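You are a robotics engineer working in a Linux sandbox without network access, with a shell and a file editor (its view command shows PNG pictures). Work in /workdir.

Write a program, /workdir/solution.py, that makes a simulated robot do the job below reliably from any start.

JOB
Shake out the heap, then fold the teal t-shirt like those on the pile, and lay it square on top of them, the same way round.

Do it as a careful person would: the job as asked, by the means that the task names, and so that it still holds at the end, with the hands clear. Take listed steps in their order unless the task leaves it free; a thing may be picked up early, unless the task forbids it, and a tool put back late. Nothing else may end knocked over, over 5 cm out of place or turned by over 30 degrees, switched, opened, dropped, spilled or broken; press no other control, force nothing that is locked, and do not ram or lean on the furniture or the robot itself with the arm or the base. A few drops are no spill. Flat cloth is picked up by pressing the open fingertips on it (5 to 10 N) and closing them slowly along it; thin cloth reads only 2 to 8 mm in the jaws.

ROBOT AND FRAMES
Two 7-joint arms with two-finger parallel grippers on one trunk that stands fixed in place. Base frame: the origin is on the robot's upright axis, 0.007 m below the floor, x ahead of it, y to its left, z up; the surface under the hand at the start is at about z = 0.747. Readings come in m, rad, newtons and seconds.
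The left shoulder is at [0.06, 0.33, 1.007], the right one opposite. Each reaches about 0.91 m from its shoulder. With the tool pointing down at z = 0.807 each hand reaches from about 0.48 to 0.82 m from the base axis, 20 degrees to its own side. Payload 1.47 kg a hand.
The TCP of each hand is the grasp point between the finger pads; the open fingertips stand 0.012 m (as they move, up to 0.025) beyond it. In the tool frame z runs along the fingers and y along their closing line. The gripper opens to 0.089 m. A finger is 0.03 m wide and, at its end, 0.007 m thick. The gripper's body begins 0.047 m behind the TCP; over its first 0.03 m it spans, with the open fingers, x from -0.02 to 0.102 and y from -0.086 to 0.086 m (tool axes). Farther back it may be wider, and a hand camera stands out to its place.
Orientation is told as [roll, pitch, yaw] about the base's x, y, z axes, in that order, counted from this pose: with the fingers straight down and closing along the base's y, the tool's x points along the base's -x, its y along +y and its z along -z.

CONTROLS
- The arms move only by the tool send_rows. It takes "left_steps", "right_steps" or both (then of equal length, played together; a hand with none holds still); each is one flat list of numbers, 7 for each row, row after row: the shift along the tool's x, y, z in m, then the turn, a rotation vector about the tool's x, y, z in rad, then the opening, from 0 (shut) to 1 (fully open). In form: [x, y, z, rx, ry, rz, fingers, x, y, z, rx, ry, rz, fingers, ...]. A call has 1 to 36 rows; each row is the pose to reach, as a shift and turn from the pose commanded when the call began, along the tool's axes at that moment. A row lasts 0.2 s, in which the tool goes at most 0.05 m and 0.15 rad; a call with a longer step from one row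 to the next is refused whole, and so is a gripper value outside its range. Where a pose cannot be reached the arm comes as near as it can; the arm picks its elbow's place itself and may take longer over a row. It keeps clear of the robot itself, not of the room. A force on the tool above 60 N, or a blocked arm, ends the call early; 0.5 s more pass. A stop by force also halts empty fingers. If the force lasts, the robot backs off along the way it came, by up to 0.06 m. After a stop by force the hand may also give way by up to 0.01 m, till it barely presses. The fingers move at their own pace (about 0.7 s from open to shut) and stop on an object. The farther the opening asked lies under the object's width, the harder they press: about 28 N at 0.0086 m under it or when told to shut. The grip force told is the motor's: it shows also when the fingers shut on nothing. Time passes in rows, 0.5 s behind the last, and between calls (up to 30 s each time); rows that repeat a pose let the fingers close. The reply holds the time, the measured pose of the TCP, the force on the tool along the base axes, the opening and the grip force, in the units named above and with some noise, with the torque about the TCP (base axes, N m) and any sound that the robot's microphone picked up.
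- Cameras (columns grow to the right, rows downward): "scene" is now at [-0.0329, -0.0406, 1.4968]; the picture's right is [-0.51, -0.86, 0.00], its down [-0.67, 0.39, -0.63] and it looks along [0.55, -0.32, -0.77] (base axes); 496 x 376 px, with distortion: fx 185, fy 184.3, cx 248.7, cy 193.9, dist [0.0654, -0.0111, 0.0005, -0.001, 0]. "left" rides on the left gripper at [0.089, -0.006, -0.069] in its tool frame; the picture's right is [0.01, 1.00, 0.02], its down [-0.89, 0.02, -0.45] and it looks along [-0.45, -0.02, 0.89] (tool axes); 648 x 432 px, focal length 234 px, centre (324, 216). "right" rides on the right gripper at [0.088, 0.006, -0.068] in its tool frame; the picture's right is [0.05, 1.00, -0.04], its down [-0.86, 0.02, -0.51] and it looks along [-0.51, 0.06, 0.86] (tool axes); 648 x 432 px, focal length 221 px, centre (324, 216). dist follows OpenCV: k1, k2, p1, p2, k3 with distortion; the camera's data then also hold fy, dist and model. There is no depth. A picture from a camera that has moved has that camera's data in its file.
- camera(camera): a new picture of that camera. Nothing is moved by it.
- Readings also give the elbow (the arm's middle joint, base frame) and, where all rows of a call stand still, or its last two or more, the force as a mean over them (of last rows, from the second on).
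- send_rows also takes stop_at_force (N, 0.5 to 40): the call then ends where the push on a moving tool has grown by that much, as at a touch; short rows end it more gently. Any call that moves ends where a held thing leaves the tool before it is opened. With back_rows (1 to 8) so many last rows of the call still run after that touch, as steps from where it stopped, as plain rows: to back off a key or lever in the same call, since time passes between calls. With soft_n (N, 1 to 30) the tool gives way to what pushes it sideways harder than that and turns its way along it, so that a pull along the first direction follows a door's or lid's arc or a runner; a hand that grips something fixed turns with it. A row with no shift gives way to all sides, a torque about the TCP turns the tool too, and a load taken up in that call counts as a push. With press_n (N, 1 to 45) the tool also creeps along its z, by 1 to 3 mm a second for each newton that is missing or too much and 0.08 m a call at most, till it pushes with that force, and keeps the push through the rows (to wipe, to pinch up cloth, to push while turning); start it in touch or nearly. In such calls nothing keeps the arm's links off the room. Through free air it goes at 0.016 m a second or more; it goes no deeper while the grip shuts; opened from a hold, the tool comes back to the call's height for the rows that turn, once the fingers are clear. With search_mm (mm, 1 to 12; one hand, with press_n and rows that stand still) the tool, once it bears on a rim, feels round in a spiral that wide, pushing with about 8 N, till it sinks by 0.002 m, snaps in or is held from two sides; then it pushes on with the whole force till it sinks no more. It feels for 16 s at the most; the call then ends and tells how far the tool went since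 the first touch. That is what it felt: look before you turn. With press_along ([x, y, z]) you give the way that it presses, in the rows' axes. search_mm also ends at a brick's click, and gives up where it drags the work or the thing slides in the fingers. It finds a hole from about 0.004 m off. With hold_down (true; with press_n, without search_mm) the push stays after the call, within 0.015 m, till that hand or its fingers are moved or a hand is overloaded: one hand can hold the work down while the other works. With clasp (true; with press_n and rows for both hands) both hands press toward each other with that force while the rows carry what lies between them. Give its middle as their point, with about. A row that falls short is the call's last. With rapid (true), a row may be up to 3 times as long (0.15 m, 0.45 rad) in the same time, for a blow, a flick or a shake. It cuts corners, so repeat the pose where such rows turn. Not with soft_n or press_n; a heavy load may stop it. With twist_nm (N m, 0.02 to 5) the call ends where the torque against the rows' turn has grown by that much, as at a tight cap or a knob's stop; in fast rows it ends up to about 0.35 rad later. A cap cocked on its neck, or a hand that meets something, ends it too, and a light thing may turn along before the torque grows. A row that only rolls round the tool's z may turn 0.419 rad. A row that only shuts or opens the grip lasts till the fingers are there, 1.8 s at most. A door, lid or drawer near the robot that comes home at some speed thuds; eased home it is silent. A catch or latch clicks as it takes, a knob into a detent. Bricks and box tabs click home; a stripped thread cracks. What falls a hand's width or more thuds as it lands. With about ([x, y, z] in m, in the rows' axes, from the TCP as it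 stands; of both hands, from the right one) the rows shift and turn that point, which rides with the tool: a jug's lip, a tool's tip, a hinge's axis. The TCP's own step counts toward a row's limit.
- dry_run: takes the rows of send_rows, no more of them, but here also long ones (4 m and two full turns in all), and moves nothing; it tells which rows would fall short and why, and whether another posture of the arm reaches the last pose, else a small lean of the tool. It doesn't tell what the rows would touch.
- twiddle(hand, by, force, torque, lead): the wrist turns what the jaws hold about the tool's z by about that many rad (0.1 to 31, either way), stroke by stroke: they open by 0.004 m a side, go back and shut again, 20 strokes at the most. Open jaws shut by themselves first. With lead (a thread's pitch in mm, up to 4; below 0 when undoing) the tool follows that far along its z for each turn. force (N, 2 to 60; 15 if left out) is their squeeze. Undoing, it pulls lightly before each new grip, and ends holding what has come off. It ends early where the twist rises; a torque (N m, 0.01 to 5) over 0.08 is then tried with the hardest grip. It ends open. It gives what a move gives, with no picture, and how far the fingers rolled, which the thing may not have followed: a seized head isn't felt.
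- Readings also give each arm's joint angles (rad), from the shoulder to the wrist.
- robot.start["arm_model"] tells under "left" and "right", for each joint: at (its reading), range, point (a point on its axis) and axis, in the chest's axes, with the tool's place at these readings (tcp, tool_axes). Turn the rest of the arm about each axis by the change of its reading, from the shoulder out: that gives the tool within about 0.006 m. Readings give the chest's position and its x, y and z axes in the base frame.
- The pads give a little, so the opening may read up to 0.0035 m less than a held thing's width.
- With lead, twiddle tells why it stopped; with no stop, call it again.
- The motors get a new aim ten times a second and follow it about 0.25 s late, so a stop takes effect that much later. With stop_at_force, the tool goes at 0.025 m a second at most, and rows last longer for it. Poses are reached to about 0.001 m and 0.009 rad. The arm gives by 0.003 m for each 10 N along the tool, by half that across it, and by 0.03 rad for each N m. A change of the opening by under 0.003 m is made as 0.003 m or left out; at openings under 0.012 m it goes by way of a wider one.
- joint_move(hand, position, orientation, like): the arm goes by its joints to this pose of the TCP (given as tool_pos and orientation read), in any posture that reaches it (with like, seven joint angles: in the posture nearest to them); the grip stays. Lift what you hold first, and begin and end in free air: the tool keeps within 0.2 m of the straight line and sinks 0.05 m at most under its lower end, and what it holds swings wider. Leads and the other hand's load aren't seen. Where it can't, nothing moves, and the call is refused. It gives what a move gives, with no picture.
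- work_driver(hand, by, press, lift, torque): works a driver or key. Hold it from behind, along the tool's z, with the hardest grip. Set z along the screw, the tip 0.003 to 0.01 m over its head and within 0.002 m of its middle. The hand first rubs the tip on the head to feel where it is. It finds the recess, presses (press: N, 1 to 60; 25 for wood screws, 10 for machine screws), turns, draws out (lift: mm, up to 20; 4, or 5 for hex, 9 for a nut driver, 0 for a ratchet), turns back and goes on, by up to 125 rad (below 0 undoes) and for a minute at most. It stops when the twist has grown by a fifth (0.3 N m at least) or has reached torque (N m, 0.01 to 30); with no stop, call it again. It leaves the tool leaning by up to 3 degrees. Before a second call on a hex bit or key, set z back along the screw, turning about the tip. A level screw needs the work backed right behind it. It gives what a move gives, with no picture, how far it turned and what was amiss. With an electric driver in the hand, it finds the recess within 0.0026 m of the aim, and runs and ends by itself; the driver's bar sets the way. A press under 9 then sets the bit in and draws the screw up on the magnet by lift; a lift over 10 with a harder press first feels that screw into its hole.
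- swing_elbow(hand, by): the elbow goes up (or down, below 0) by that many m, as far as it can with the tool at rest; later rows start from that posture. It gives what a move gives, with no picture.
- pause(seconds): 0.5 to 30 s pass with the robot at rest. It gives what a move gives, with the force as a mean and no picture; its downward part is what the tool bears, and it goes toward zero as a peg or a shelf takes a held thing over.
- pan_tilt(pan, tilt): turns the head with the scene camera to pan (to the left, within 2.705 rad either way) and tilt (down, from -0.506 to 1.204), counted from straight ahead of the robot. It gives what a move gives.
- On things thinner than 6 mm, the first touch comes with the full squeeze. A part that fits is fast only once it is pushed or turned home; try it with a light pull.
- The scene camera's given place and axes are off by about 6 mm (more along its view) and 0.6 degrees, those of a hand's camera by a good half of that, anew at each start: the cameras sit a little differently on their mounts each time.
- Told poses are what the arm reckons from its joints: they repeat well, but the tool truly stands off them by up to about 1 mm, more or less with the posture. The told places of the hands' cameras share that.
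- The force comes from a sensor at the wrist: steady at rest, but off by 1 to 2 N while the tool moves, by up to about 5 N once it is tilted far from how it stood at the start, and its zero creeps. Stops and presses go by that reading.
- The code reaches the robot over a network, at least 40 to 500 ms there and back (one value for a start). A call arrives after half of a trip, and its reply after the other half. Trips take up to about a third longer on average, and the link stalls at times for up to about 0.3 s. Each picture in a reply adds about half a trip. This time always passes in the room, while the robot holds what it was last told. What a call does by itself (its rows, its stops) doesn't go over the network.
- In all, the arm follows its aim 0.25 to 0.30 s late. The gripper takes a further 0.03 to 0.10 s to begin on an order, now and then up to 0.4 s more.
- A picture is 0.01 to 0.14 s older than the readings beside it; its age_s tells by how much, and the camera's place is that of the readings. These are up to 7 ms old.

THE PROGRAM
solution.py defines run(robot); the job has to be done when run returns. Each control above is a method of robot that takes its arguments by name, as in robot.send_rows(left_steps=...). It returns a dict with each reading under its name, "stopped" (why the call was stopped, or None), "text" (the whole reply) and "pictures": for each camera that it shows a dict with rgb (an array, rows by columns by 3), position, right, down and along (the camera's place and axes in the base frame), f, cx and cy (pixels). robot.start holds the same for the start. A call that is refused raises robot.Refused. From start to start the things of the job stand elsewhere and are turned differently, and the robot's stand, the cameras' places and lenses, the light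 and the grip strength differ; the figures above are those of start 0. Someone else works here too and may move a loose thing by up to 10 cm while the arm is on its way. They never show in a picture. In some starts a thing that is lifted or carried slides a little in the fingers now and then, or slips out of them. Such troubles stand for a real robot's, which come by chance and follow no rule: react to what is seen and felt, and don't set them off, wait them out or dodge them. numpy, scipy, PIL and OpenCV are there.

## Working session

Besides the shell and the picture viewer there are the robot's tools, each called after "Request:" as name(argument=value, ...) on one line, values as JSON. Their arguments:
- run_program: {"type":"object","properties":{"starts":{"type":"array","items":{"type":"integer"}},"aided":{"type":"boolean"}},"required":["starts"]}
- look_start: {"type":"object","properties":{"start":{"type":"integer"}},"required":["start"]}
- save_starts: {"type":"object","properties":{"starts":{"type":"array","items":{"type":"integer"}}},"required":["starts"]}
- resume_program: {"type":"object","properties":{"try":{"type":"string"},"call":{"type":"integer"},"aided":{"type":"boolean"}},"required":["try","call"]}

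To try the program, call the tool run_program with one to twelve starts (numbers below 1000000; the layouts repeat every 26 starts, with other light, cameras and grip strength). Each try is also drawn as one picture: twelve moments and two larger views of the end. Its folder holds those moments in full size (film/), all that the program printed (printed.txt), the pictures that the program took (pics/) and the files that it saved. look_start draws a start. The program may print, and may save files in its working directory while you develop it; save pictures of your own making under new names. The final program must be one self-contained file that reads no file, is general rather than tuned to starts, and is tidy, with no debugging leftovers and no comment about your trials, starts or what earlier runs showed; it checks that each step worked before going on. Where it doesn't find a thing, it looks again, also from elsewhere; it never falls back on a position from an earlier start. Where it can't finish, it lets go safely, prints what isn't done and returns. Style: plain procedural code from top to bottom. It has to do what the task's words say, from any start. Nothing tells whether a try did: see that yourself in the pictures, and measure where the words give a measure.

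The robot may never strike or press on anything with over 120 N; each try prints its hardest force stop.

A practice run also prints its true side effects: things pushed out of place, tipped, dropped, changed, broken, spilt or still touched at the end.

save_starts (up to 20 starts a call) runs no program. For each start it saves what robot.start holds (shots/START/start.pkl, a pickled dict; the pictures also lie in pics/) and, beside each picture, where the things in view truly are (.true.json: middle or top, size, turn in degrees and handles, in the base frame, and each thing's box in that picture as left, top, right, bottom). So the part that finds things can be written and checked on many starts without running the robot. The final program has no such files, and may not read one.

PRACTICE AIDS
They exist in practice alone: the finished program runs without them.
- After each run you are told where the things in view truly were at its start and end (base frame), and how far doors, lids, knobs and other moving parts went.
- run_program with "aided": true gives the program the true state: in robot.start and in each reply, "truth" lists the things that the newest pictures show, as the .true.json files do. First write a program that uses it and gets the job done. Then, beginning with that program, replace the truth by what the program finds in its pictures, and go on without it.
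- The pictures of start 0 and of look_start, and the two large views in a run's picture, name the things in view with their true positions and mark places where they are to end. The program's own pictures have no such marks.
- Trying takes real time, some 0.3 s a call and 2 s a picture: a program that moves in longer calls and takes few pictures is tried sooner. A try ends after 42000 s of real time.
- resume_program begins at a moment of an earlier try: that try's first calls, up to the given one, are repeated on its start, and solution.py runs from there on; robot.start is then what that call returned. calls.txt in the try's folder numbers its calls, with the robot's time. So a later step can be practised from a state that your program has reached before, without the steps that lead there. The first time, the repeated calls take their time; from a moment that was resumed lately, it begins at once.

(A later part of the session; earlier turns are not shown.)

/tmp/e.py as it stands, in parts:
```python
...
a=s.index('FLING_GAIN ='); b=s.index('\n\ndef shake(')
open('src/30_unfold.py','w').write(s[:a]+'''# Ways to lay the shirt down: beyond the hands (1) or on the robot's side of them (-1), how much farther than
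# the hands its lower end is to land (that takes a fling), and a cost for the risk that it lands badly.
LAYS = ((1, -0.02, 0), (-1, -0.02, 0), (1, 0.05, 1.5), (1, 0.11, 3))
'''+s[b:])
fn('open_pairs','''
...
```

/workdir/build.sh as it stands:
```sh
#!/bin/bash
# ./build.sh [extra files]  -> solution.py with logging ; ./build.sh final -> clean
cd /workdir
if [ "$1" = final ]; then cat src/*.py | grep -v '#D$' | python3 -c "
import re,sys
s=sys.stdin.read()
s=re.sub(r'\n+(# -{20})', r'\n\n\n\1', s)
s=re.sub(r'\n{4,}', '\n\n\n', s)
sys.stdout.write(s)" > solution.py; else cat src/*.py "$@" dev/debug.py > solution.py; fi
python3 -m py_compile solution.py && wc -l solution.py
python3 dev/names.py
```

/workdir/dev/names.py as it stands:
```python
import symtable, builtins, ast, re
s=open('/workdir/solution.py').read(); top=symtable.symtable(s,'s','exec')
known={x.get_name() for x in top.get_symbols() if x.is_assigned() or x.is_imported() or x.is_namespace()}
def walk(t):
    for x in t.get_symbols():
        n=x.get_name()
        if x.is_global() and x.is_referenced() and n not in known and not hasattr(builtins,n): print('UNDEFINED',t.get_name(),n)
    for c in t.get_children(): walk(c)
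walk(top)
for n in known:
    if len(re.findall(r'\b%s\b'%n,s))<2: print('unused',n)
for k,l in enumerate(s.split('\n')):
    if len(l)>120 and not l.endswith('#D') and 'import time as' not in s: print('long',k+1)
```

```bash
cd /workdir; cat src/40_fold.py
```

```text
# ---------------------------------------------------------------- folding

def turn_over(job, tip, out, crease, zone):
    """Carry the edge at `tip` over a crease to its mirror image, and draw it on till `zone` is free of cloth."""
    bite, gap = 0.028 + np.clip(0.04 - sample(job.gangway, tip), 0, 0.035), 0.04
    held = tip - bite * out
    beyond = max(mirrored(held, crease)[0], 0.015)
    target = held - 2 * beyond * ray(crease[0])
    turn = 2 * wrap(crease[0] - heading(out))
    yaw = pinch_yaw(job, "right", tip, easy_yaw("right", held, heading(left_of(out)) + turn / 2) - turn / 2)
    route = []
    for phase in np.linspace(0, np.pi, 9)[1:]:
        part = (1 - np.cos(phase)) / 2
        height = 0.004 + 0.012 * part + beyond * (0.4 * np.sin(phase) + 0.9 * min(part, 1 - part))
        route.append(pose_at(job, "right", held + part * (target - held), height, yaw + part * turn, lean=0.2 * part))
    done = (pinch(job, {"right": pose_at(job, "right", held + out * gap / 2, 0.008, yaw, gap)}, (*(-out * gap / 2), 0))
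            and glide(job, {"right": route}) and holds(job, "right"))
    view = done and shirt_in(job, photo(job, "right"), 0.008)
    if view:
        left_over = sample(view.mask, zone).mean() * size(zone[0, -1] - zone[0, 0])
        pull = min(1.6 * left_over, job.pile.width - 0.01 - bite - beyond)
        log(job, "PULL", left_over, pull, "beyond", beyond)  #D
        log_map(job, "pull", view.colours, [view.mask], [target], [zone[:, 0]])  #D
        if pull > 0.005:
            glide(job, {"right": [pose_at(job, "right", target - pull * ray(crease[0]), 0.016, yaw + turn)]}, 0.02)
    let_go(job, ["right"], -0.03 * ray(crease[0]) * done)


def fold_sides(job, shirt, fit):
    """Fold each side onto the back, first near its hem and then by its sleeve; returns the view of the strip."""
    along = ray(fit.angle)
    hem = sample(distance_to(shirt.mask), placed(fit, CUT_HEM)).mean() + CUT_HEM[0, 0]
    for side in (1, -1):
        across = side * left_of(along)
        for station, slant, wider in ((hem + 0.05, 0, 0.002), (0.08, 0.17, -0.005)):
            normal, half = heading(across - slant * along), job.pile.width / 2 + wider
            crease = (normal, placed(fit, (station, side * half)) @ ray(normal))
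            zone = placed(fit, [[(station + x, side * y) for y in np.linspace(half, half + 0.06, 60)]
                                for x in np.linspace(-0.04, 0.04, 10)])
            for least in (0.02, 0.032):
                tip, out = tip_of(shirt, lambda edge: edge @ across - np.abs((edge - fit.centre) @ along - station))
                log(job, "SIDE", side, station, mirrored(tip, crease)[0])  #D
                if mirrored(tip, crease)[0] < least:
                    break
                out = ray(normal + (station > 0) * np.clip(wrap(heading(out) - normal), -0.45, 0.45))
                turn_over(job, tip, out, crease, zone)
                shirt = find_shirt(job, 0.45)
    return shirt


def on_table(box, points):
    return box.centre + turned(points, box.angle)


def in_box(box, points):
    return turned(points - box.centre, -box.angle)


def box_of(shirt, angle):
    """The rectangle of a folded shirt whose collar lies roughly toward `angle`, and the cloth in its frame."""
    edge = outline(shirt.mask)
    angle += wrap(np.radians(cv2.minAreaRect(edge.astype(np.float32))[2]) - angle, np.pi / 2)
    box = squared_up(shirt.mask, angle)
    box.cloth, box.print = in_box(box, points_of(shirt.mask)), in_box(box, points_of(shirt.print))
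    return box


def find_box(job, angle):
    return box_of(find_shirt(job, 0.45, 0.014), angle)


def end_of(cloth, end, lanes):
    """How far the cloth, in a box's frame, reaches in each lane toward the collar (1) or away from it (-1)."""
    return np.array([np.max(end * cloth[np.abs(cloth[:, 1] - lane) < 0.004, 0], initial=0) for lane in lanes])


def collar_grips(box, bite):
    """Two points inside the corners beside the collar, in the box's frame."""
    along, across = box.cloth.T
    sides = np.percentile(across[np.abs(along - box.length / 2 + 0.045) < 0.015], (98, 2))
    edges = end_of(box.cloth, 1, sides + (-0.016, 0.016))
    lanes = sides.mean() + max(np.ptp(sides) / 2 - 0.016, 0.069) * np.array([1, -1])
    return np.column_stack([np.minimum(edges, edges.min() + 0.006) - bite, lanes])


def closeness_cost(job, pair):
    """How hard it is for the hands to work side by side, leaning apart; 1 is about the limit."""
    line = line_of(pair)
    left_back = pair[..., :1, :] + turned([(-0.07, y) for y in (-0.09, -0.03, 0.03, 0.09)], line[..., None])
    cost = awkwardness(job, pair) + excess(0.022 - sample(job.elbowroom, left_back).min(-1), 0.01)
    for index, (hand, leans) in enumerate(zip(HANDS, ((0.3, 0.5, 0.7), (-0.1, 0)))):
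        cost += excess(0.03 - spare_on_table(job, hand, pair[..., index, :], line, leans), 0.015)
    return cost


def stance_cost(job, pair):
    """How hard it is to pinch two neighbouring corners; it grows steeply as they are turned away from the hands."""
    askew = np.abs(wrap(line_of(pair) + 1.25))
    return (closeness_cost(job, pair) + excess(askew - 0.4, 0.45)) * np.exp(1.6 * np.maximum(askew - 1.2, 0))


def slid(box, plans, points, part=1.0):
    """Where points of a box get to in a slide, whose plan holds the shift, the turn and the right hand's place."""
    return box.centre + part * plans[..., None, :2] + turned(points, box.angle + part * plans[..., 2:3])


def sliding_hands(box, plans, part):
    return slid(box, plans, plans[..., None, 3:] * [[-1], [1]] * (1 + min(0.08 * part, 0.02)), part)


def plan_slide(job, box, effort, hands):
    """The cost and plan of the best slide; one hand alone can shift the box, but not turn it."""
    half = np.array([box.length, box.width]) / 2
    rim = np.array([spot for x in (-1, -0.5, 0, 0.5) for spot in ((x, 1), (1, -x), (-x, -1), (-1, x))]) * half
    inner = np.abs(half - (0.028, 0.019))

    def cost(plans):
        left_to_do = effort(lambda points: slid(box, plans, points))
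        total = np.minimum(left_to_do, 6) + 2.5 * np.log1p(left_to_do) + size(plans[:, :2])
        for part, margin in ((0.3, 0.005), (0.7, 0.005), (1, 0.045)):
            total += excess(margin - sample(job.gangway, slid(box, plans, rim, part)).min(1), 0.012)
            total += excess(-0.005 - sample(job.room, slid(box, plans, rim, part)).min(1), 0.025)
        if hands == 1:
            return total + 1
        strain = np.max([closeness_cost(job, sliding_hands(box, plans, part)) for part in (0, 0.3, 0.7, 1)], axis=0)
        fingers = np.abs(plans[:, 3:]) + 0.025 * np.abs(left_of(ray(heading(plans[:, 3:]))))
        total += excess(fingers - inner, 0.004).sum(1) - 2 * size(plans[:, 3:]) / half[0]
        return total + strain + excess(strain - 0.9, 0.25) + 0.2 * np.abs(plans[:, 2])

    limits = np.array([0.25, 0.3, *(hands - 1) * np.array([1.9, *inner])])
    return cheapest(cost, -limits, limits)


def sliding_poses(job, box, plan, part):
    pair = sliding_hands(box, plan, part)
    if plan[3:].any():
        return both_at(job, pair, 0.01, 0.05)
    return {"right": pose_at(job, "right", pair[1], 0.01, easy_yaw("right", box.centre, box.angle + np.pi / 2), 0.085)}


def bring_to_hand(job, box, effort):
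    """Slide a folded shirt under the fingertips till it lies well for the next step; returns its box."""
    for slides in range(8):
        plan = min((plan_slide(job, box, effort, hands) for hands in (1, 2)), key=lambda slide: slide[0])[1]
        now, then = (effort(lambda points: slid(box, plan, points, part)) for part in (0, 1))
        log(job, "AIM", now, then, box.centre, box.angle, box.length, box.width, plan, np.array([awkwardness(job, sliding_hands(box, plan, part)) for part in (0, 0.5, 1)]))  #D
        if now < 1.2 * then + 1.8 + 0.4 * slides:
            break
        rows = int(max((size(plan[:2]) + abs(plan[2]) * size(plan[3:])) / 0.02, abs(plan[2]) / 0.09)) + 2
        poses = [sliding_poses(job, box, plan, part) for part in np.linspace(0, 1, rows)]
        pressed = come_down(job, poses[0]) and play(job, {hand: [poses[0][hand]] * 7 for hand in poses[0]}, press_n=4)
        if pressed:
            glide(job, {hand: [where(job, hand) + both[hand] - poses[0][hand] for both in poses] for hand in poses[0]},
                  press_n=4)
        turn = pressed * (job.yaw["right"] - poses[0]["right"][3])
        glide(job, {hand: [lifted_clear(job, hand)] for hand in poses[0]})
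        park(job, "left")
        job.shirt_at = box.centre + pressed * plan[:2]
        box = find_box(job, box.angle + turn)
    return box


def pat(job, box, spots, height):
    """Press a folded shirt flat at spots in its frame."""
    yaw = easy_yaw("right", box.centre, box.angle + np.pi / 2)
    poses = [pose_at(job, "right", spot, height, pinch_yaw(job, "right", spot, yaw), 0.03)
             for spot in on_table(box, spots)]
    if come_down(job, {"right": poses[0]}):
        glide(job, {"right": [changed(pose, (0, 0, rise)) for pose in poses for rise in (0.05, 0.05, 0, 0, 0.05)][3:]})


def beyond_box(box, points):
    """How far points in a box's frame stick out of it."""
    return (np.abs(points) - (box.length / 2, box.width / 2)).max()


def is_neat(job, box, length):
    """Whether a folded shirt is square, of the wanted size, and has nothing sticking out."""
    flaws = (abs(box.length - length) / (0.08 * length), abs(box.width - job.pile.width - 0.004) / 0.021,
             beyond_box(box, box.cloth) / 0.012, (1 - area(box.mask) / (box.length * box.width)) / 0.13)
    log(job, "NEAT?", np.array(flaws), box.length, box.width)  #D
    return max(flaws) < leeway_of(job)


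def print_is_in_place(job, printed):
    """Whether the print's points, in a packet's frame, lie where the pile has them."""
    log(job, "PRINT?", len(printed) and printed.mean(0) - in_box(job.pile, job.pile.print_at))  #D
    return len(printed) and all(np.abs(printed.mean(0) - in_box(job.pile, job.pile.print_at)) < (0.04, 0.022))


def corner_pair(station, order):
    """Points near both sides of a folded shirt; with order 1 the left hand's is on its left, seen toward the collar."""
    return np.array([(station, 0.07), (station, -0.07)])[::order]


def corners_are_up(job, box, grips):
    """Whether each hand's camera sees bare table where its corner lay."""
    for hand, (station, lane) in zip(HANDS, grips):
        patch = np.dstack(np.meshgrid(station + np.linspace(-0.014, 0.012, 12), lane * np.linspace(0.6, 1.2, 12)))
        colours, seen = redraw(photo(job, hand), np.insert(on_table(box, patch), 2, job.table + 0.004, axis=-1))
        log(job, "UP?", hand, (teal(colours) & seen).mean(), seen.mean())  #D
        if (teal(colours) & seen).mean() > 0.25:
            return False
    return True


def brush_off(job, out):
    """Let go with both hands, and stroke the pinched edge flat toward `out`."""
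    stroke = ((0.008, 0, 0.016), (0.015, 0, 0.03), *((way, 0, 0.03) for way in np.linspace(0.015, 0.065, 5)),
              *((0.07, rise, 0.03) for rise in (0.01, 0.035, 0.07)))
    play(job, {hand: [within_reach(hand, changed(where(job, hand), (*(way * out), rise), gap))
                      for way, rise, gap in stroke] for hand in HANDS})
    park(job, "left")


def take_corners(job, box, order, bite, roll):
    """Pinch and raise the corners beside the collar, farther in after each miss; returns the box, grips and bite."""
    for bite in bite + np.array([0, 0.008, 0.016]):
        out, gap = ray(box.angle), bite + 0.015
        grips = collar_grips(box, bite)[::order]
        taken = on_table(box, grips)
        log(job, "STANCE", stance_cost(job, taken))  #D
        if stance_cost(job, taken) > 25:
            break
        pinch(job, both_at(job, taken + out * gap / 2, 0.005, gap, -roll * order), -np.append(out, roll) * gap / 2)
        if holds(job, *HANDS, least=0.0012):
            if carry(job, [(taken - 0.07 * out, 0.07)]) and corners_are_up(job, box, grips):
                return box, grips, bite
            carry(job, [(taken, 0.012)])
        let_go(job, HANDS, 0.035 * out)
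        park(job, "left")
        box = find_box(job, box.angle)
    return None, None, None


def halving_effort(job, at, order, pull):
    """How hard it is to take the collar's end of a strip, draw the strip on by `pull` and fold it in half."""
    taken, pulled, crease, landed = (at(corner_pair(station, order))
                                     for station in (0.18, 0.18 + pull, pull, pull - 0.185))
    tight = (excess(0.04 - sample(job.room, crease), 0.015) + excess(0.05 - sample(job.gangway, pulled), 0.02)
             + excess(0.22 - size(from_shoulder("right", pulled)), 0.025)).sum(-1)
    return (stance_cost(job, taken) + excess(size(from_shoulder("left", pulled[..., 0, :])) - 0.83, 0.02)
            + awkwardness(job, landed) + tight + 3 * pull)


def arch(start, end, first, last):
    """Stations on the bow in which a fold is carried from one pair to another, between two angles of it."""
    radius = size(end - start).mean() / 2
    return [(start + (end - start) * (1 - np.cos(phase)) / 2, 0.013 + 0.92 * radius * np.sin(phase))
            for phase in np.linspace(first, last, 5)]


def halve(job, strip):
    """Fold the collar's end onto the hem with both hands; returns the packet's box, or None.

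    The strip is first drawn along if the arms need that, and the hem is looked at from the top of the fold.
    """
    ways = [(order, pull) for order in (1, -1) for pull in (0, 0.03, 0.06, 0.09, 0.12)]
    strip = bring_to_hand(job, strip, lambda at: np.min([halving_effort(job, at, *way) for way in ways], axis=0))
    order, pull = min(ways, key=lambda way: halving_effort(job, lambda points: on_table(strip, points), *way))
    if not is_neat(job, strip, 2 * job.pile.length):
        take_back(job, strip, 0.008)
        return None
    strip, grips, bite = take_corners(job, strip, order, 0.029, 0.07)
    if not strip:
        return None
    out, lanes = ray(strip.angle), np.linspace(-0.06, 0.06, 9)
    hem = np.median(end_of(strip.cloth, -1, lanes))
    middle = (bite + 0.013 - hem, np.median(strip.cloth[strip.cloth[:, 0] < 0.06 - hem, 1]))
    start, end = (on_table(strip, pair) + pull * out for pair in (grips, middle + (grips - grips.mean(0)) * (-1, 1)))
    draw = [(start + 0.01 * out, 0.06)] if pull else []
    raised = carry(job, draw + arch(start, end, 0.9, 1.6), step=0.035) and holds(job, *HANDS)
    view = raised and shirt_in(job, photo(job, "right"), 0.01)
    if not view:
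        return None
    drawn = hem - np.median(end_of(in_box(strip, points_of(view.mask)), -1, lanes))
    log(job, "HALVE", order, pull, drawn, start.ravel(), end.ravel())  #D
    log_map(job, "halve", view.colours, [view.mask, strip.mask], end)  #D
    start, end = np.array([start, end]) + np.clip(drawn - pull, -0.08, 0.05) * out
    if not (carry(job, arch(start, end, 2.0, np.pi), step=0.035) and holds(job, *HANDS)):
        return None
    brush_off(job, -out)
    job.shirt_at = end.mean(0) + 0.08 * out
    return find_box(job, heading(-out))


def hangs_together(job, hang):
    """Whether no layer has dropped out of the packet that hangs between the hands."""
    hanging = hanging_view(job)
    sag = HANG_ORIGIN[1] - outline(hanging.mask)[:, 1].min() - hang if hanging else 0
    log(job, "TOGETHER?", sag, hanging and area(hanging.mask), hanging and area(hanging.print))  #D
    hanging and log_map(job, "packet", hanging.colours, [hanging.mask], [HANG_ORIGIN, HANG_ORIGIN - (0, hang)])  #D
    return holds(job, *HANDS) and sag < 0.07


def turning_way(start, end):
    """Stations from one to another that keep the hands equally far apart."""
    way = np.linspace(*([*pair.mean(0), line_of(pair), height] for pair, height in (start, end)), 6)
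    return [(pair_at(np.array(middle), line, span_of(start[0])), height) for *middle, line, height in way]


def sideways_miss(job, packet):
    """How far to the left of its place over the pile the left hand's camera sees the held packet's print."""
    colours, seen = from_above(photo(job, "left"), job.table + FINAL_HEIGHT + 0.012)
    seen &= grown(job.pile.mask, 0.04)
    cloth = teal(colours) & seen
    prints = pieces(print_in(colours, hull(cloth) & seen), 0.0005) if cloth.any() else []
    log(job, "MISS?", prints and in_box(job.pile, points_of(prints[0]).mean(0)) - packet.print.mean(0))  #D
    return in_box(job.pile, points_of(prints[0]))[:, 1].mean() - packet.print[:, 1].mean() if prints else 0.0


def trail_onto_pile(job, packet, grips, hang, station):
    """Lay the hanging packet on the pile, lower end first, and anew with a better aim if it lands askew."""
    end, angle, way = on_table(job.pile, grips + (0.004, 0)), job.pile.angle, [station]
    for allowed in (0.006, 0.01, np.inf):
        down = [(end - back * hang * ray(angle), PILE_HEIGHT + rise * hang)
                for back, rise in ((1.2, 1.4), (1.05, 1.03), (0.6, 0.72), (0.22, 0.38), (0.05, 0.23))]
        if not (carry(job, way[:-1] + turning_way(way[-1], down[0])) and carry(job, down[1:], step=0.03)
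                and holds(job, *HANDS)):
            return False
        miss = sideways_miss(job, packet)
        if abs(miss) < allowed:
            break
        turn = np.clip(miss / 0.18, -0.15, 0.15)
        end, angle, way = end.mean(0) + turned(end - end.mean(0), turn), angle + turn, down[-2::-1]
    return carry(job, [(end, PILE_HEIGHT + 0.022)], step=0.02)


def stack(job, packet):
    """Lift the packet by the corners beside its collar and lay it on the pile; returns its box, or None."""
    order = 1 if abs(wrap(job.pile.angle - 0.4)) < 1.52 else -1
    packet = bring_to_hand(job, packet, lambda at: stance_cost(job, at(corner_pair(0.09, order))))
    if not (is_neat(job, packet, job.pile.length + 0.003) and print_is_in_place(job, packet.print)):
        take_back(job, packet, 0.008)
        return None
    packet, grips, _ = take_corners(job, packet, order, 0.04, 0.15)
    if not packet or not len(packet.print):
        return None
    taken, out, hang = on_table(packet, grips), ray(packet.angle), packet.length / 2 + grips[:, 0].mean()
    shown = pair_at(SHOW_AT, -np.pi / 2, span_of(taken)), SHOW_HEIGHT
    up = [(taken - 0.3 * hang * out, 0.7 * hang), *turning_way((taken - 0.7 * hang * out, hang + 0.15), shown)]
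    if not (carry(job, up) and hangs_together(job, hang) and trail_onto_pile(job, packet, grips, hang, shown)):
        return None
    brush_off(job, ray(job.pile.angle))
    pat(job, job.pile, [(x, y) for x in (0.065, 0, -0.065) for y in (-0.055, 0, 0.055)], PILE_HEIGHT + 0.016)
    return packet


def collar_flaw(colours, box):
    """The share of the collar's dark seam that is not seen as a bow in the middle of a folded shirt's end."""
    light = cv2.GaussianBlur(np.log(colours[..., 1] + 5), (0, 0), 0.6)
    bow = -ray(np.linspace(-1.2, 1.2, 40))

    def cost(plans):
        middle, radii, tilt = plans[:, None, :2], plans[:, None, 2:4], plans[:, 4:]
        inside, on, outside = (sample(light, on_table(box, middle + turned((radii + step) * bow, tilt)))
                               for step in (-0.004, 0, 0.004))
        darkness = (inside + outside) / 2 - np.abs(inside - outside) / 4 - on
        return 1 - np.clip(darkness / 0.02, -1, 1).mean(1)

    log(None, "COLLAR?", cheapest(cost, (0.065, -0.018, 0.04, 0.036, -0.25), (0.125, 0.018, 0.065, 0.062, 0.25)))  #D
    return cheapest(cost, (0.065, -0.018, 0.04, 0.036, -0.25), (0.125, 0.018, 0.065, 0.062, 0.25))[0]


def lies_on_pile(job, packet):
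    """Whether the pile is as square as before, and shows the packet's print and collar in their places."""
    before = job.pile
    after = pile_in(job, look(job, before.centre, 0.45), before.centre, FINAL_HEIGHT)
    if not after:
        return False
    overhang = beyond_box(before, in_box(before, outline(after.mask)))
    shift = np.abs(in_box(before, after.print_at) - packet.print.mean(0)).max()
    log(job, "ONPILE?", np.array([overhang, area(after.mask) / area(before.mask)]), in_box(before, after.print_at) - packet.print.mean(0))  #D
    close_up = from_above(look(job, on_table(before, (0.07, 0)), 0.32), job.table + FINAL_HEIGHT)[0]
    return max(overhang / 0.018, shift / 0.017, collar_flaw(close_up, before) / 0.25) < leeway_of(job)


def take_back(job, box, height):
    """Pinch a badly folded shirt by its top layers, to begin again with it."""
    spot = on_table(box, (0.2 * box.length, 0))
    yaw = pinch_yaw(job, "right", spot, easy_yaw("right", spot, box.angle + np.pi / 2))
    for gap in (0.035, 0.06):
        if pinch(job, {"right": pose_at(job, "right", spot, height, yaw, gap)}):
            break
```

```bash
cd /workdir; for d in runs/040_*; do echo $d $(stat -c '%y' $d/film.png | cut -c6-19) $(ls -t --time-style=full-iso -l $d/pics | sed -n '2p;$p' | awk '{print substr($7,1,8)}' | xargs); done; ls -la --time-style=full-iso runs/040_start314 | head -20; nproc; uptime
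```

```text
runs/040_start314 01-01 00:00:00 00:00:00 00:00:00
runs/040_start315 01-01 00:00:00 00:00:00 00:00:00
runs/040_start316 01-01 00:00:00 00:00:00 00:00:00
runs/040_start317 01-01 00:00:00 00:00:00 00:00:00
runs/040_start334 01-01 00:00:00 00:00:00 00:00:00
runs/040_start336 01-01 00:00:00 00:00:00 00:00:00
runs/040_start341 01-01 00:00:00 00:00:00 00:00:00
runs/040_start342 01-01 00:00:00 00:00:00 00:00:00
runs/040_start368 01-01 00:00:00 00:00:00 00:00:00
runs/040_start394 01-01 00:00:00 00:00:00 00:00:00
runs/040_start420 01-01 00:00:00 00:00:00 00:00:00
runs/040_start446 01-01 00:00:00 00:00:00 00:00:00
total 23624
drwxr-xr-x   4 agent agent    4096 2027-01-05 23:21:42.454982796 +0000 .
drwxr-xr-x 225 agent agent   12288 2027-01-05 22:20:31.818827974 +0000 ..
-rw-r--r--   1 agent agent    3207 1970-01-01 00:00:00.000000000 +0000 calls.txt
drwxr-xr-x   2 agent agent    4096 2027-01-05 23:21:42.382982793 +0000 film
-rw-r--r--   1 agent agent 1250561 1970-01-01 00:00:00.000000000 +0000 film.png
-rw-r--r--   1 agent agent   20493 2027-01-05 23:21:18.810981799 +0000 log.txt
-rw-r--r--   1 agent agent   64024 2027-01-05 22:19:21.553360430 +0000 m003_02_pile.jpg
-rw-r--r--   1 agent agent   63456 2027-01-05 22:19:44.582363441 +0000 m007_03_pile.jpg
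-rw-r--r--   1 agent agent   63869 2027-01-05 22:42:39.539507687 +0000 m011_04_hang.jpg
-rw-r--r--   1 agent agent   63236 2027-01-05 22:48:44.982899389 +0000 m013_05_hang.jpg
-rw-r--r--   1 agent agent   74084 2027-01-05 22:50:28.410106789 +0000 m015_06_flat.jpg
-rw-r--r--   1 agent agent   35080 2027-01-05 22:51:40.835858442 +0000 m016_07_pull.jpg
-rw-r--r--   1 agent agent   49486 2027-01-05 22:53:40.387488522 +0000 m019_08_pull.jpg
-rw-r--r--   1 agent agent   36880 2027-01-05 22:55:45.792769368 +0000 m022_09_pull.jpg
-rw-r--r--   1 agent agent   36685 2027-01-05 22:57:45.312846966 +0000 m024_10_pull.jpg
-rw-r--r--   1 agent agent   47062 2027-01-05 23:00:54.868037216 +0000 m028_11_halve.jpg
-rw-r--r--   1 agent agent   60745 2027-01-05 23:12:25.074176930 +0000 m034_12_packet.jpg
-rw-r--r--   1 agent agent   63829 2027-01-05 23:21:10.854981463 +0000 m037_13_pile.jpg
-rw-r--r--   1 agent agent  590913 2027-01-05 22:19:02.874824223 +0000 ph001.pkl
2
 05:18:33 up 1 day, 18:26,  0 users,  load average: 0.00, 0.00, 0.00
```

```bash
cd /workdir; python3 dev/story.py 040 2>&1 | grep -E '^(16|36|68|20) ' | cut -c380-1500; grep -E "ONPILE|COLLAR|MISS|TOGETHER|PRINT\?" runs/040_start316/log.txt runs/040_start336/log.txt | cut -c1-220
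```

```text
142r aim29 aim5 NEAT61(0.0,0.2,0.8,0.7) HALVE64(0.09>0.085) aim8694 aim2632 aim415 aim22r aim0r NEAT69(0.0,0.4,0.7,0.6) tog72(186) m73(-8,6) PILE ON74(14,854,-3,4) c-0.56
open75(0.7,0.6,0.2,0.5) t t t t aim85 aim4 NEAT86(0.6,0.2,0.4,0.7) HALVE89(0.03>0.020) aim10458 aim1996 aim123 aim1 NEAT93(0.1,0.2,0.1,0.6) tog96(226) m97(-10,5) PILE ON98(22,994,11,1) c-0.00
.1,1.0,0.5,0.6) e68 f69 ends70 lay+ sleeves72 lay+ s74 ends75 lay+ hem77 lay+
3,0.0,0.1,0.5) tog66(350) m67(-10,-3) PILE ON68(8,874,-1,1) c-0.03
runs/040_start316/log.txt:[359 1198/8129] PRINT? [-0.008  0.011]
runs/040_start316/log.txt:[366 1215/8268] TOGETHER? 0.018616978655892014 0.033884 0.002476
runs/040_start316/log.txt:[369 1224/8369] MISS? [-0.008  0.006]
runs/040_start316/log.txt:[378 1262/8511] ONPILE? [0.014 0.854] [-0.003  0.004]
runs/040_start316/log.txt:[0 0/8514] COLLAR? (np.float32(0.5584032), array([ 0.088, -0.018,  0.062,  0.036,  0.222]))
runs/040_start336/log.txt:[228 680/5450] PRINT? [-0.002  0.001]
runs/040_start336/log.txt:[235 695/5622] TOGETHER? 0.016682920530407153 0.035508 0.002676
runs/040_start336/log.txt:[238 703/5746] MISS? [-0.003  0.004]
runs/040_start336/log.txt:[247 740/5919] ONPILE? [0.019 1.065] [-0.004  0.002]
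runs/040_start336/log.txt:[0 0/5922] COLLAR? (np.float32(0.0), array([0.101, 0.018, 0.051, 0.043, 0.077]))
runs/040_start336/log.txt:[466 1465/9835] PRINT? [0.006 0.005]
runs/040_start336/log.txt:[473 1481/9960] TOGETHER? 0.0226130109526963 0.023008 0.0
runs/040_start336/log.txt:[476 1489/10054] MISS? [-0.01   0.005]
runs/040_start336/log.txt:[485 1527/10183] ONPILE? [0.022 0.994] [0.011 0.001]
runs/040_start336/log.txt:[0 0/10185] COLLAR? (np.float32(0.0), array([ 0.106,  0.008,  0.052,  0.053, -0.081]))
```

```bash
cd /workdir; for d in runs/040_*; do echo $d $(stat -c '%y' $d/log.txt | cut -c6-19) $(tail -1 $d/log.txt | cut -c1-24); done
```

```text
runs/040_start314 01-05 23:21:18 [157 472/3746] mv r [ 0
runs/040_start315 01-05 23:41:33 [185 582/4861] mv r [ 0
runs/040_start316 01-06 00:42:27 [383 1271/8518] mv r [
runs/040_start317 01-05 23:22:58 [179 504/3826] mv r [ 0
runs/040_start334 01-05 23:57:27 [228 745/5869] mv r [ 0
runs/040_start336 01-06 01:08:13 [489 1534/10187] mv r [
runs/040_start341 01-05 23:57:31 [232 790/5919] mv r [ 0
runs/040_start342 01-05 23:47:09 [214 719/5296] mv r [ 0
runs/040_start368 01-06 01:03:21 [420 1442/9776] mv r [
runs/040_start394 01-06 00:08:00 [294 928/6457] mv r [ 0
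runs/040_start420 01-06 00:15:23 [313 1032/6991] mv r [
runs/040_start446 01-06 00:34:20 [337 1140/8126] mv r [
```

```bash
cd /workdir; ls runs/040_start316/*pile*.jpg runs/040_start336/*pile*.jpg runs/040_start336/*packet*; python3 - <<'E'
from PIL import Image
import glob
fs=sorted(glob.glob('runs/040_start316/*pile*.jpg'))[-2:]+sorted(glob.glob('runs/040_start336/*pile*.jpg'))[-3:]+sorted(glob.glob('runs/040_start336/*packet*.jpg'))[-1:]
ims=[Image.open(f) for f in fs]
print([i.size for i in ims])
W=Image.new('RGB',(1800,1200))
for k,i in enumerate(ims):
    i.thumbnail((600,600)); W.paste(i,((k%3)*600,(k//3)*600))
W.save('view/a.png')
E
```

```text
runs/040_start316/m003_02_pile.jpg
runs/040_start316/m007_03_pile.jpg
runs/040_start316/m074_32_pile.jpg
runs/040_start336/m003_02_pile.jpg
runs/040_start336/m007_03_pile.jpg
runs/040_start336/m051_15_packet.jpg
runs/040_start336/m053_16_pile.jpg
runs/040_start336/m096_29_packet.jpg
runs/040_start336/m098_30_pile.jpg
[(800, 500), (800, 500), (800, 500), (800, 500), (800, 500), (800, 500)]
```

View /workdir/runs/040_start336/film.png

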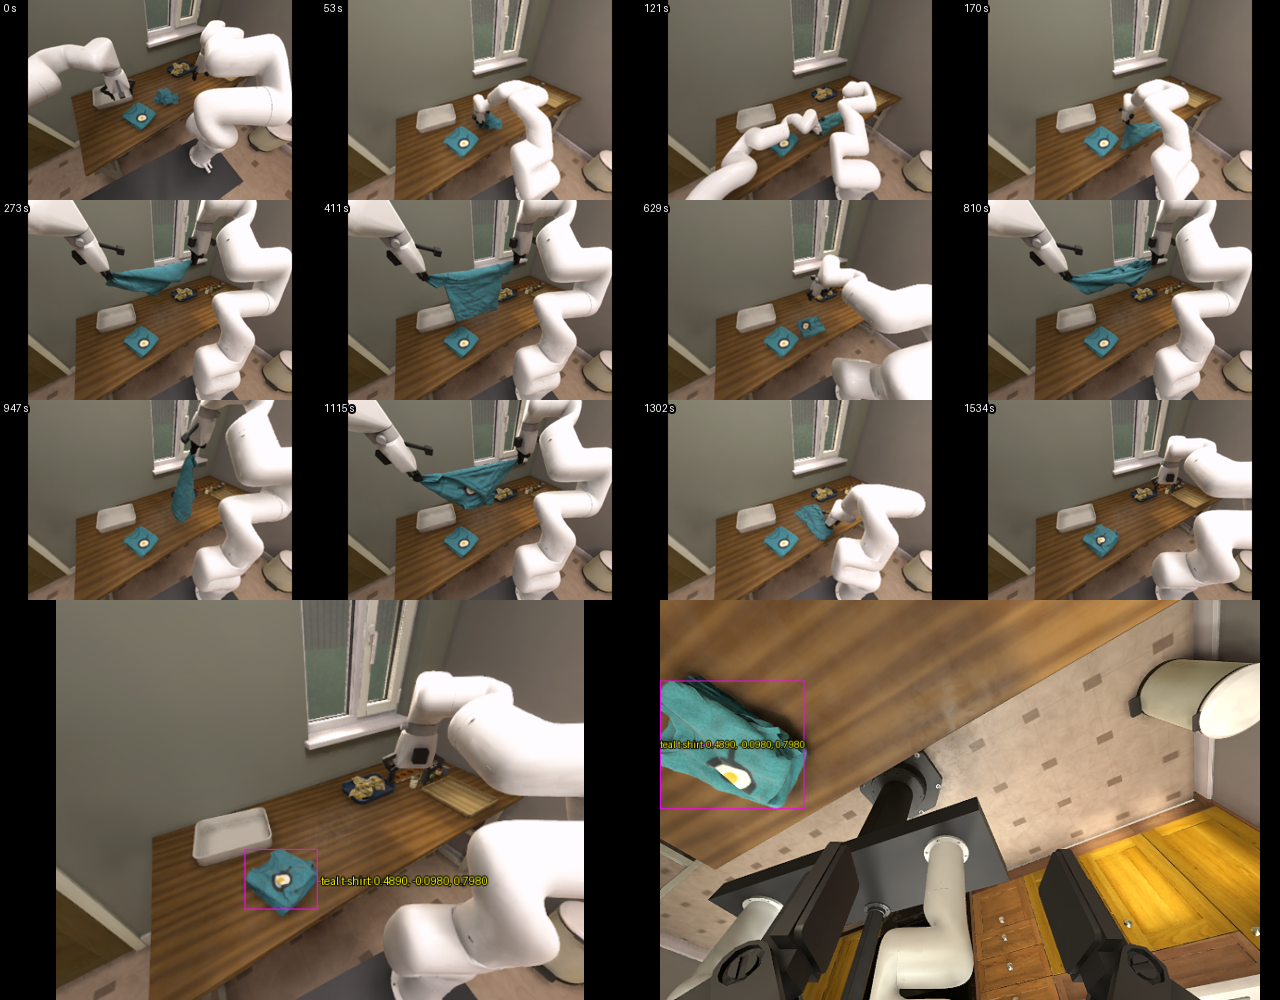

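View /workdir/runs/040_start316/film.png

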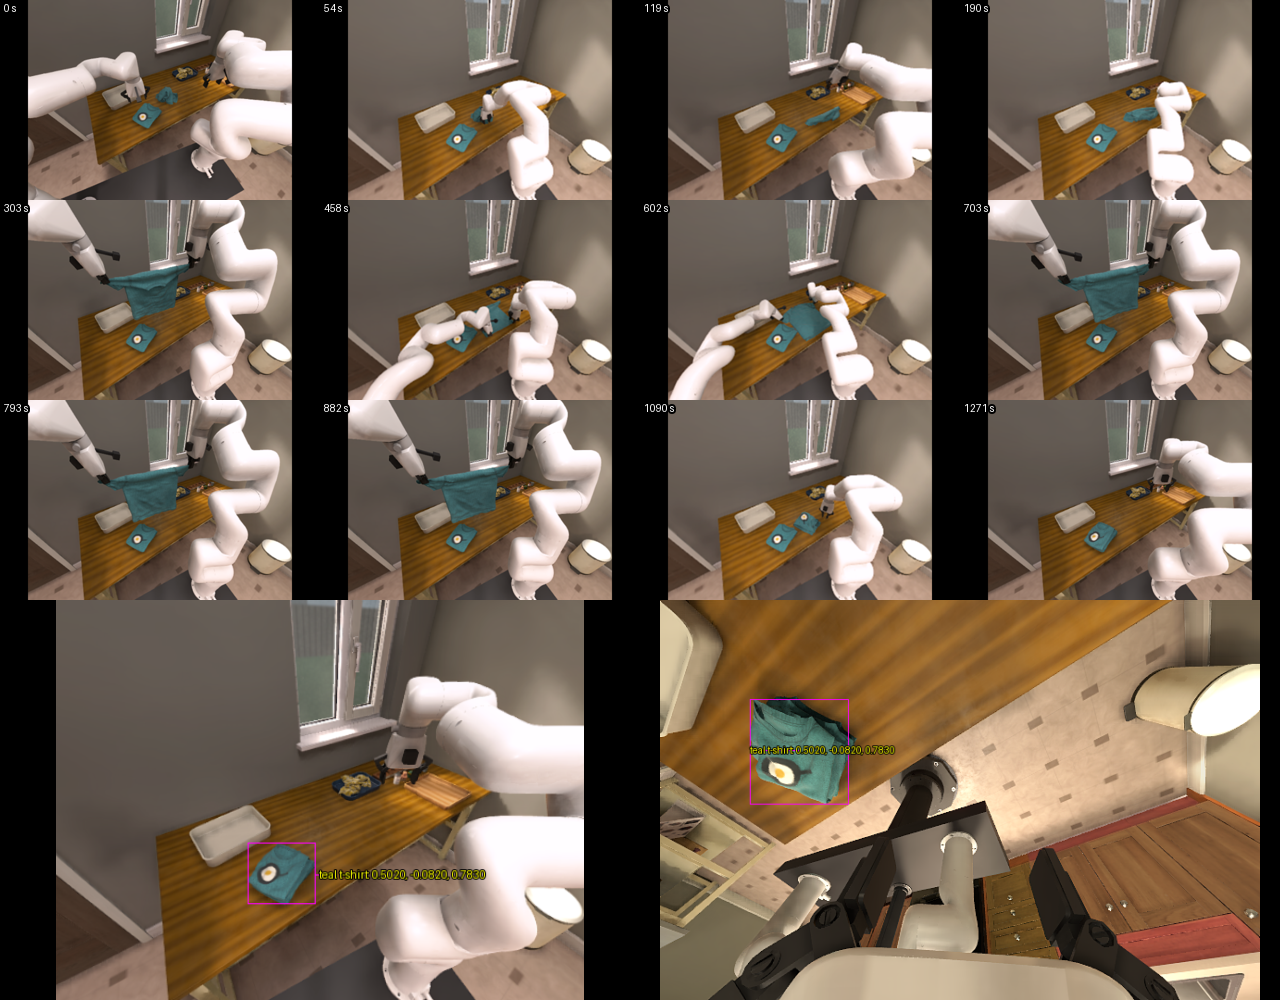

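View /workdir/view/a.png

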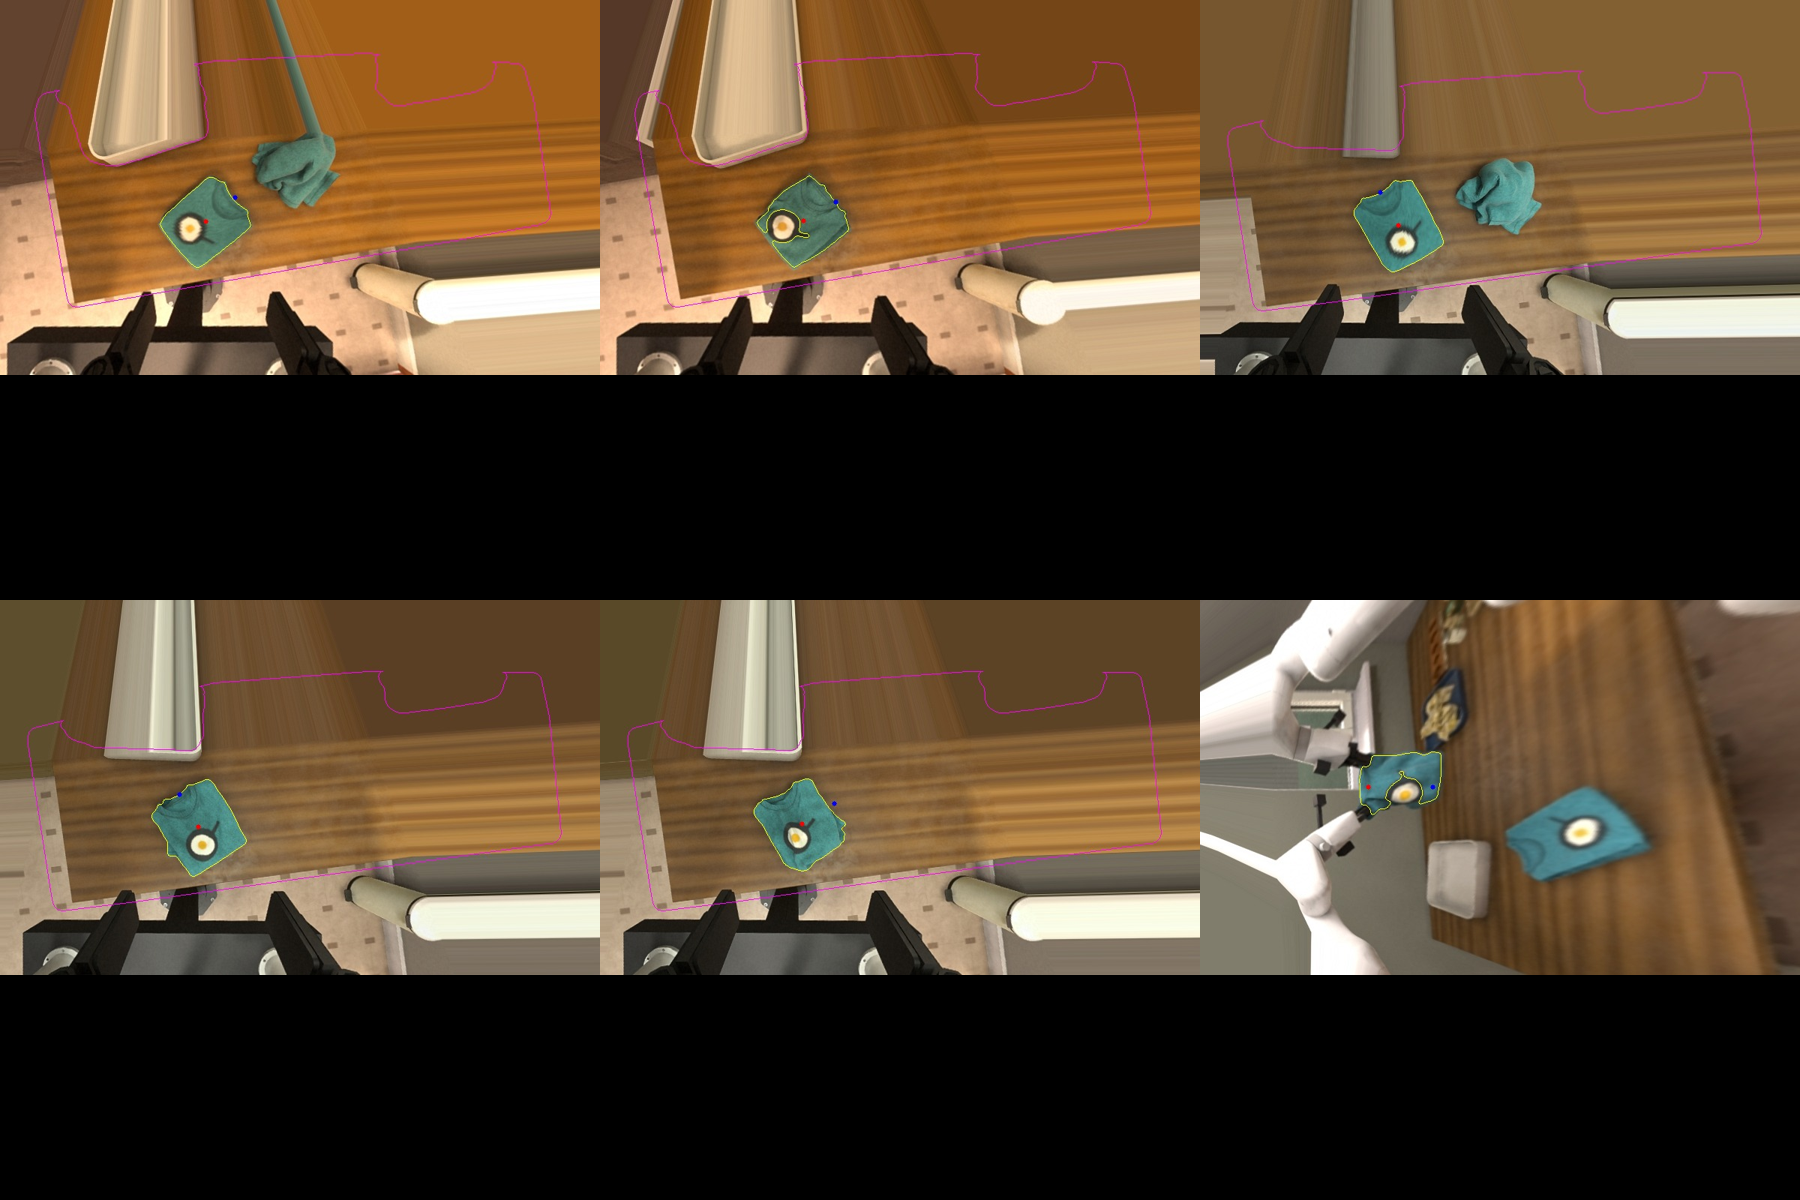

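```bash
cd /workdir; grep -E "PILE" runs/040_start316/log.txt runs/040_start420/log.txt runs/040_start342/log.txt runs/040_start336/log.txt | cut -c1-200; cat src/20_vision.py | sed -n '/def pile_in/,/^def [a-oq-z]/p'
```

```text
runs/040_start316/log.txt:[13 28/26] PILE [ 0.504 -0.1  ] -0.8740949129056439 0.2040371378598801 0.17002965276707696 print [ 0.485 -0.058]
runs/040_start316/log.txt:[23 48/42] PILE [ 0.507 -0.1  ] -0.8757770518652102 0.20817805375298304 0.1733650802751564 print [ 0.488 -0.058]
runs/040_start316/log.txt:[378 1262/8511] PILE [ 0.51  -0.094] -1.0496600085314967 0.21266760177426935 0.19098142661249468 print [ 0.493 -0.039]
runs/040_start316/log.txt:[378 1262/8511] ONPILE? [0.014 0.854] [-0.003  0.004]
runs/040_start420/log.txt:[13 30/26] PILE [ 0.51  -0.101] -0.873332136859565 0.21415248655831265 0.1784261788222102 print [ 0.491 -0.059]
runs/040_start420/log.txt:[23 52/44] PILE [ 0.506 -0.099] -0.8768765276964352 0.2130841955157855 0.17794777966228179 print [ 0.487 -0.056]
runs/040_start420/log.txt:[308 1021/6983] PILE [ 0.504 -0.092] -0.9557341567129924 0.21890752502875194 0.1828804969874523 print [ 0.478 -0.041]
runs/040_start420/log.txt:[308 1021/6983] ONPILE? [0.008 0.874] [-0.001  0.001]
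runs/040_start342/log.txt:[13 32/29] PILE [ 0.513 -0.107] -0.8759254003855936 0.21027093297511024 0.17515415128668635 print [ 0.493 -0.067]
runs/040_start342/log.txt:[23 55/49] PILE [ 0.507 -0.101] -0.8758654356461335 0.21509258083353427 0.1791251624589827 print [ 0.488 -0.06 ]
runs/040_start342/log.txt:[211 711/5290] PILE [ 0.509 -0.103] -0.8912387818647503 0.2173402419386854 0.1895584797393865 print [ 0.501 -0.063]
runs/040_start342/log.txt:[211 711/5290] ONPILE? [0.007 1.053] [0.007 0.001]
runs/040_start336/log.txt:[13 26/22] PILE [ 0.503 -0.083] 0.5047235700350652 0.21732632696362886 0.1807323321134271 print [ 0.457 -0.094]
runs/040_start336/log.txt:[23 45/39] PILE [ 0.499 -0.08 ] 0.5075750324578574 0.21661962428178438 0.18002671494700861 print [ 0.453 -0.091]
runs/040_start336/log.txt:[247 740/5919] PILE [ 0.494 -0.08 ] 0.5184649502087546 0.21843383382067955 0.19277078396564268 print [ 0.445 -0.092]
runs/040_start336/log.txt:[247 740/5919] ONPILE? [0.019 1.065] [-0.004  0.002]
runs/040_start336/log.txt:[485 1527/10183] PILE [ 0.502 -0.091] -1.0089623212027838 0.193232405667521 0.21015393387140596 print [ 0.465 -0.078]
runs/040_start336/log.txt:[485 1527/10183] ONPILE? [0.022 0.994] [0.011 0.001]
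def pile_in(job, picture, near, height=PILE_HEIGHT):
    """The folded shirt that a picture shows whole, with its print, close to a point; or None."""
    colours, seen = from_above(picture, job.table + height)
    for mask in sorted(teal_things(colours, seen), key=lambda thing: size(points_of(thing).mean(0) - near))[:1]:
        prints = pieces(print_in(colours, hull(mask)), 0.001)
        if prints and not (grown(mask, 0.006) & ~seen).any():
            pile = folded_shape(mask, prints[0])
            log_map(job, "pile", colours, [mask, job.free], [pile.centre, pile.centre + 0.1 * ray(pile.angle)])  #D
            log(job, "PILE", pile.centre, pile.angle, pile.length, pile.width, "print", pile.print_at)  #D
            if size(pile.centre - near) < 0.14 and pile.length * pile.width < 0.058:
                return pile
    return None


def find_pile(job, near):
```

```bash
cd /workdir; ./build.sh final; awk 'length>120' solution.py; grep -nE "log\(|log_|#D|open\(|pickle|truth|start0" solution.py; grep -n PATIENCE solution.py; cp solution.py old/solution_041.py; cp -r src old/src_041; diff solution.py old/solution_039.py; python3 -m pyflakes solution.py 2>&1 | head
```

```text
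1501 solution.py
371:    light = np.log(smooth.sum(2))
653:def fit_open(shirt, angle):
1033:def lies_open(job, shirt, fit):
1080:            fit, face_up = fit_open(shirt, heading(laid.out)), area(shirt.print) > 0.0004
1081:            if lies_open(job, shirt, fit) and not face_up:
1443:    light = cv2.GaussianBlur(np.log(colours[..., 1] + 5), (0, 0), 0.6)
17:PATIENCE = 3800
1025:    return PATIENCE - job.reply["t"]
936c936
< def lay_out(job, shape, twists, wanted, stake, next_step, strict=False):
---
> def lay_out(job, shape, twists, face_down, stake, next_step, strict=False):
939c939
<     It goes the `wanted` way unless the other costs less by `stake`: then that way, or if `strict` none.
---
>     It goes the way that is `face_down` unless the other costs less by `stake`: then that way, or if `strict` none.
942c942
<     plans = [plan_lay(job, shape, span, (way, gain, risk + stake * (way != wanted)), next_step)
---
>     plans = [plan_lay(job, shape, span, (way, gain, risk + stake * (way != face_down)), next_step)
945c945
<     if strict and way != wanted:
---
>     if strict and way != face_down:
985,989c985,986
< def spread(job, pair, way, shunned):
<     """Shake the shirt out by two far ends, and lay it down so that better holds come within reach.
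< 
<     It goes face down by preference, unless that way has just led nowhere and is `shunned`.
<     """
---
> def spread(job, pair, way):
>     """Shake the shirt out by two far ends, and lay it down so that better holds come within reach."""
1002c999
<                    -shunned or face_down, 2.5 * hem_is_next, next_hold)
---
>                    face_down, 2.5 * hem_is_next, next_hold)
1073d1069
<     If there is no room to lay it face down from its hem, it is dangled by its other end to turn it round.
1075c1071
<     step, dangles, guesses, repeats, turn_round = None, 0, 0, 0, False
---
>     step, dangles, guesses = None, 0, 0
1090c1086
<         if laid and not hold and guesses < 3 and not turn_round:
---
>         if laid and not hold and guesses < 3:
1092,1096c1088,1089
<         repeats = repeats + 1 if hold == step == "sleeves" else 0
<         if hold == "hem":
<             step, laid = hold, spread_by_hem(job, pair, way)
<         elif hold and repeats < 3:
<             step, laid = hold, spread(job, pair, way, laid.way if repeats else 0)
---
>         if hold:
>             step, laid = hold, (spread_by_hem if hold == "hem" else spread)(job, pair, way)
1100d1092
<         turn_round = step == "hem" and holds(job, *HANDS) and job.random.random() < 0.85
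python3.13: No module named pyflakes
```

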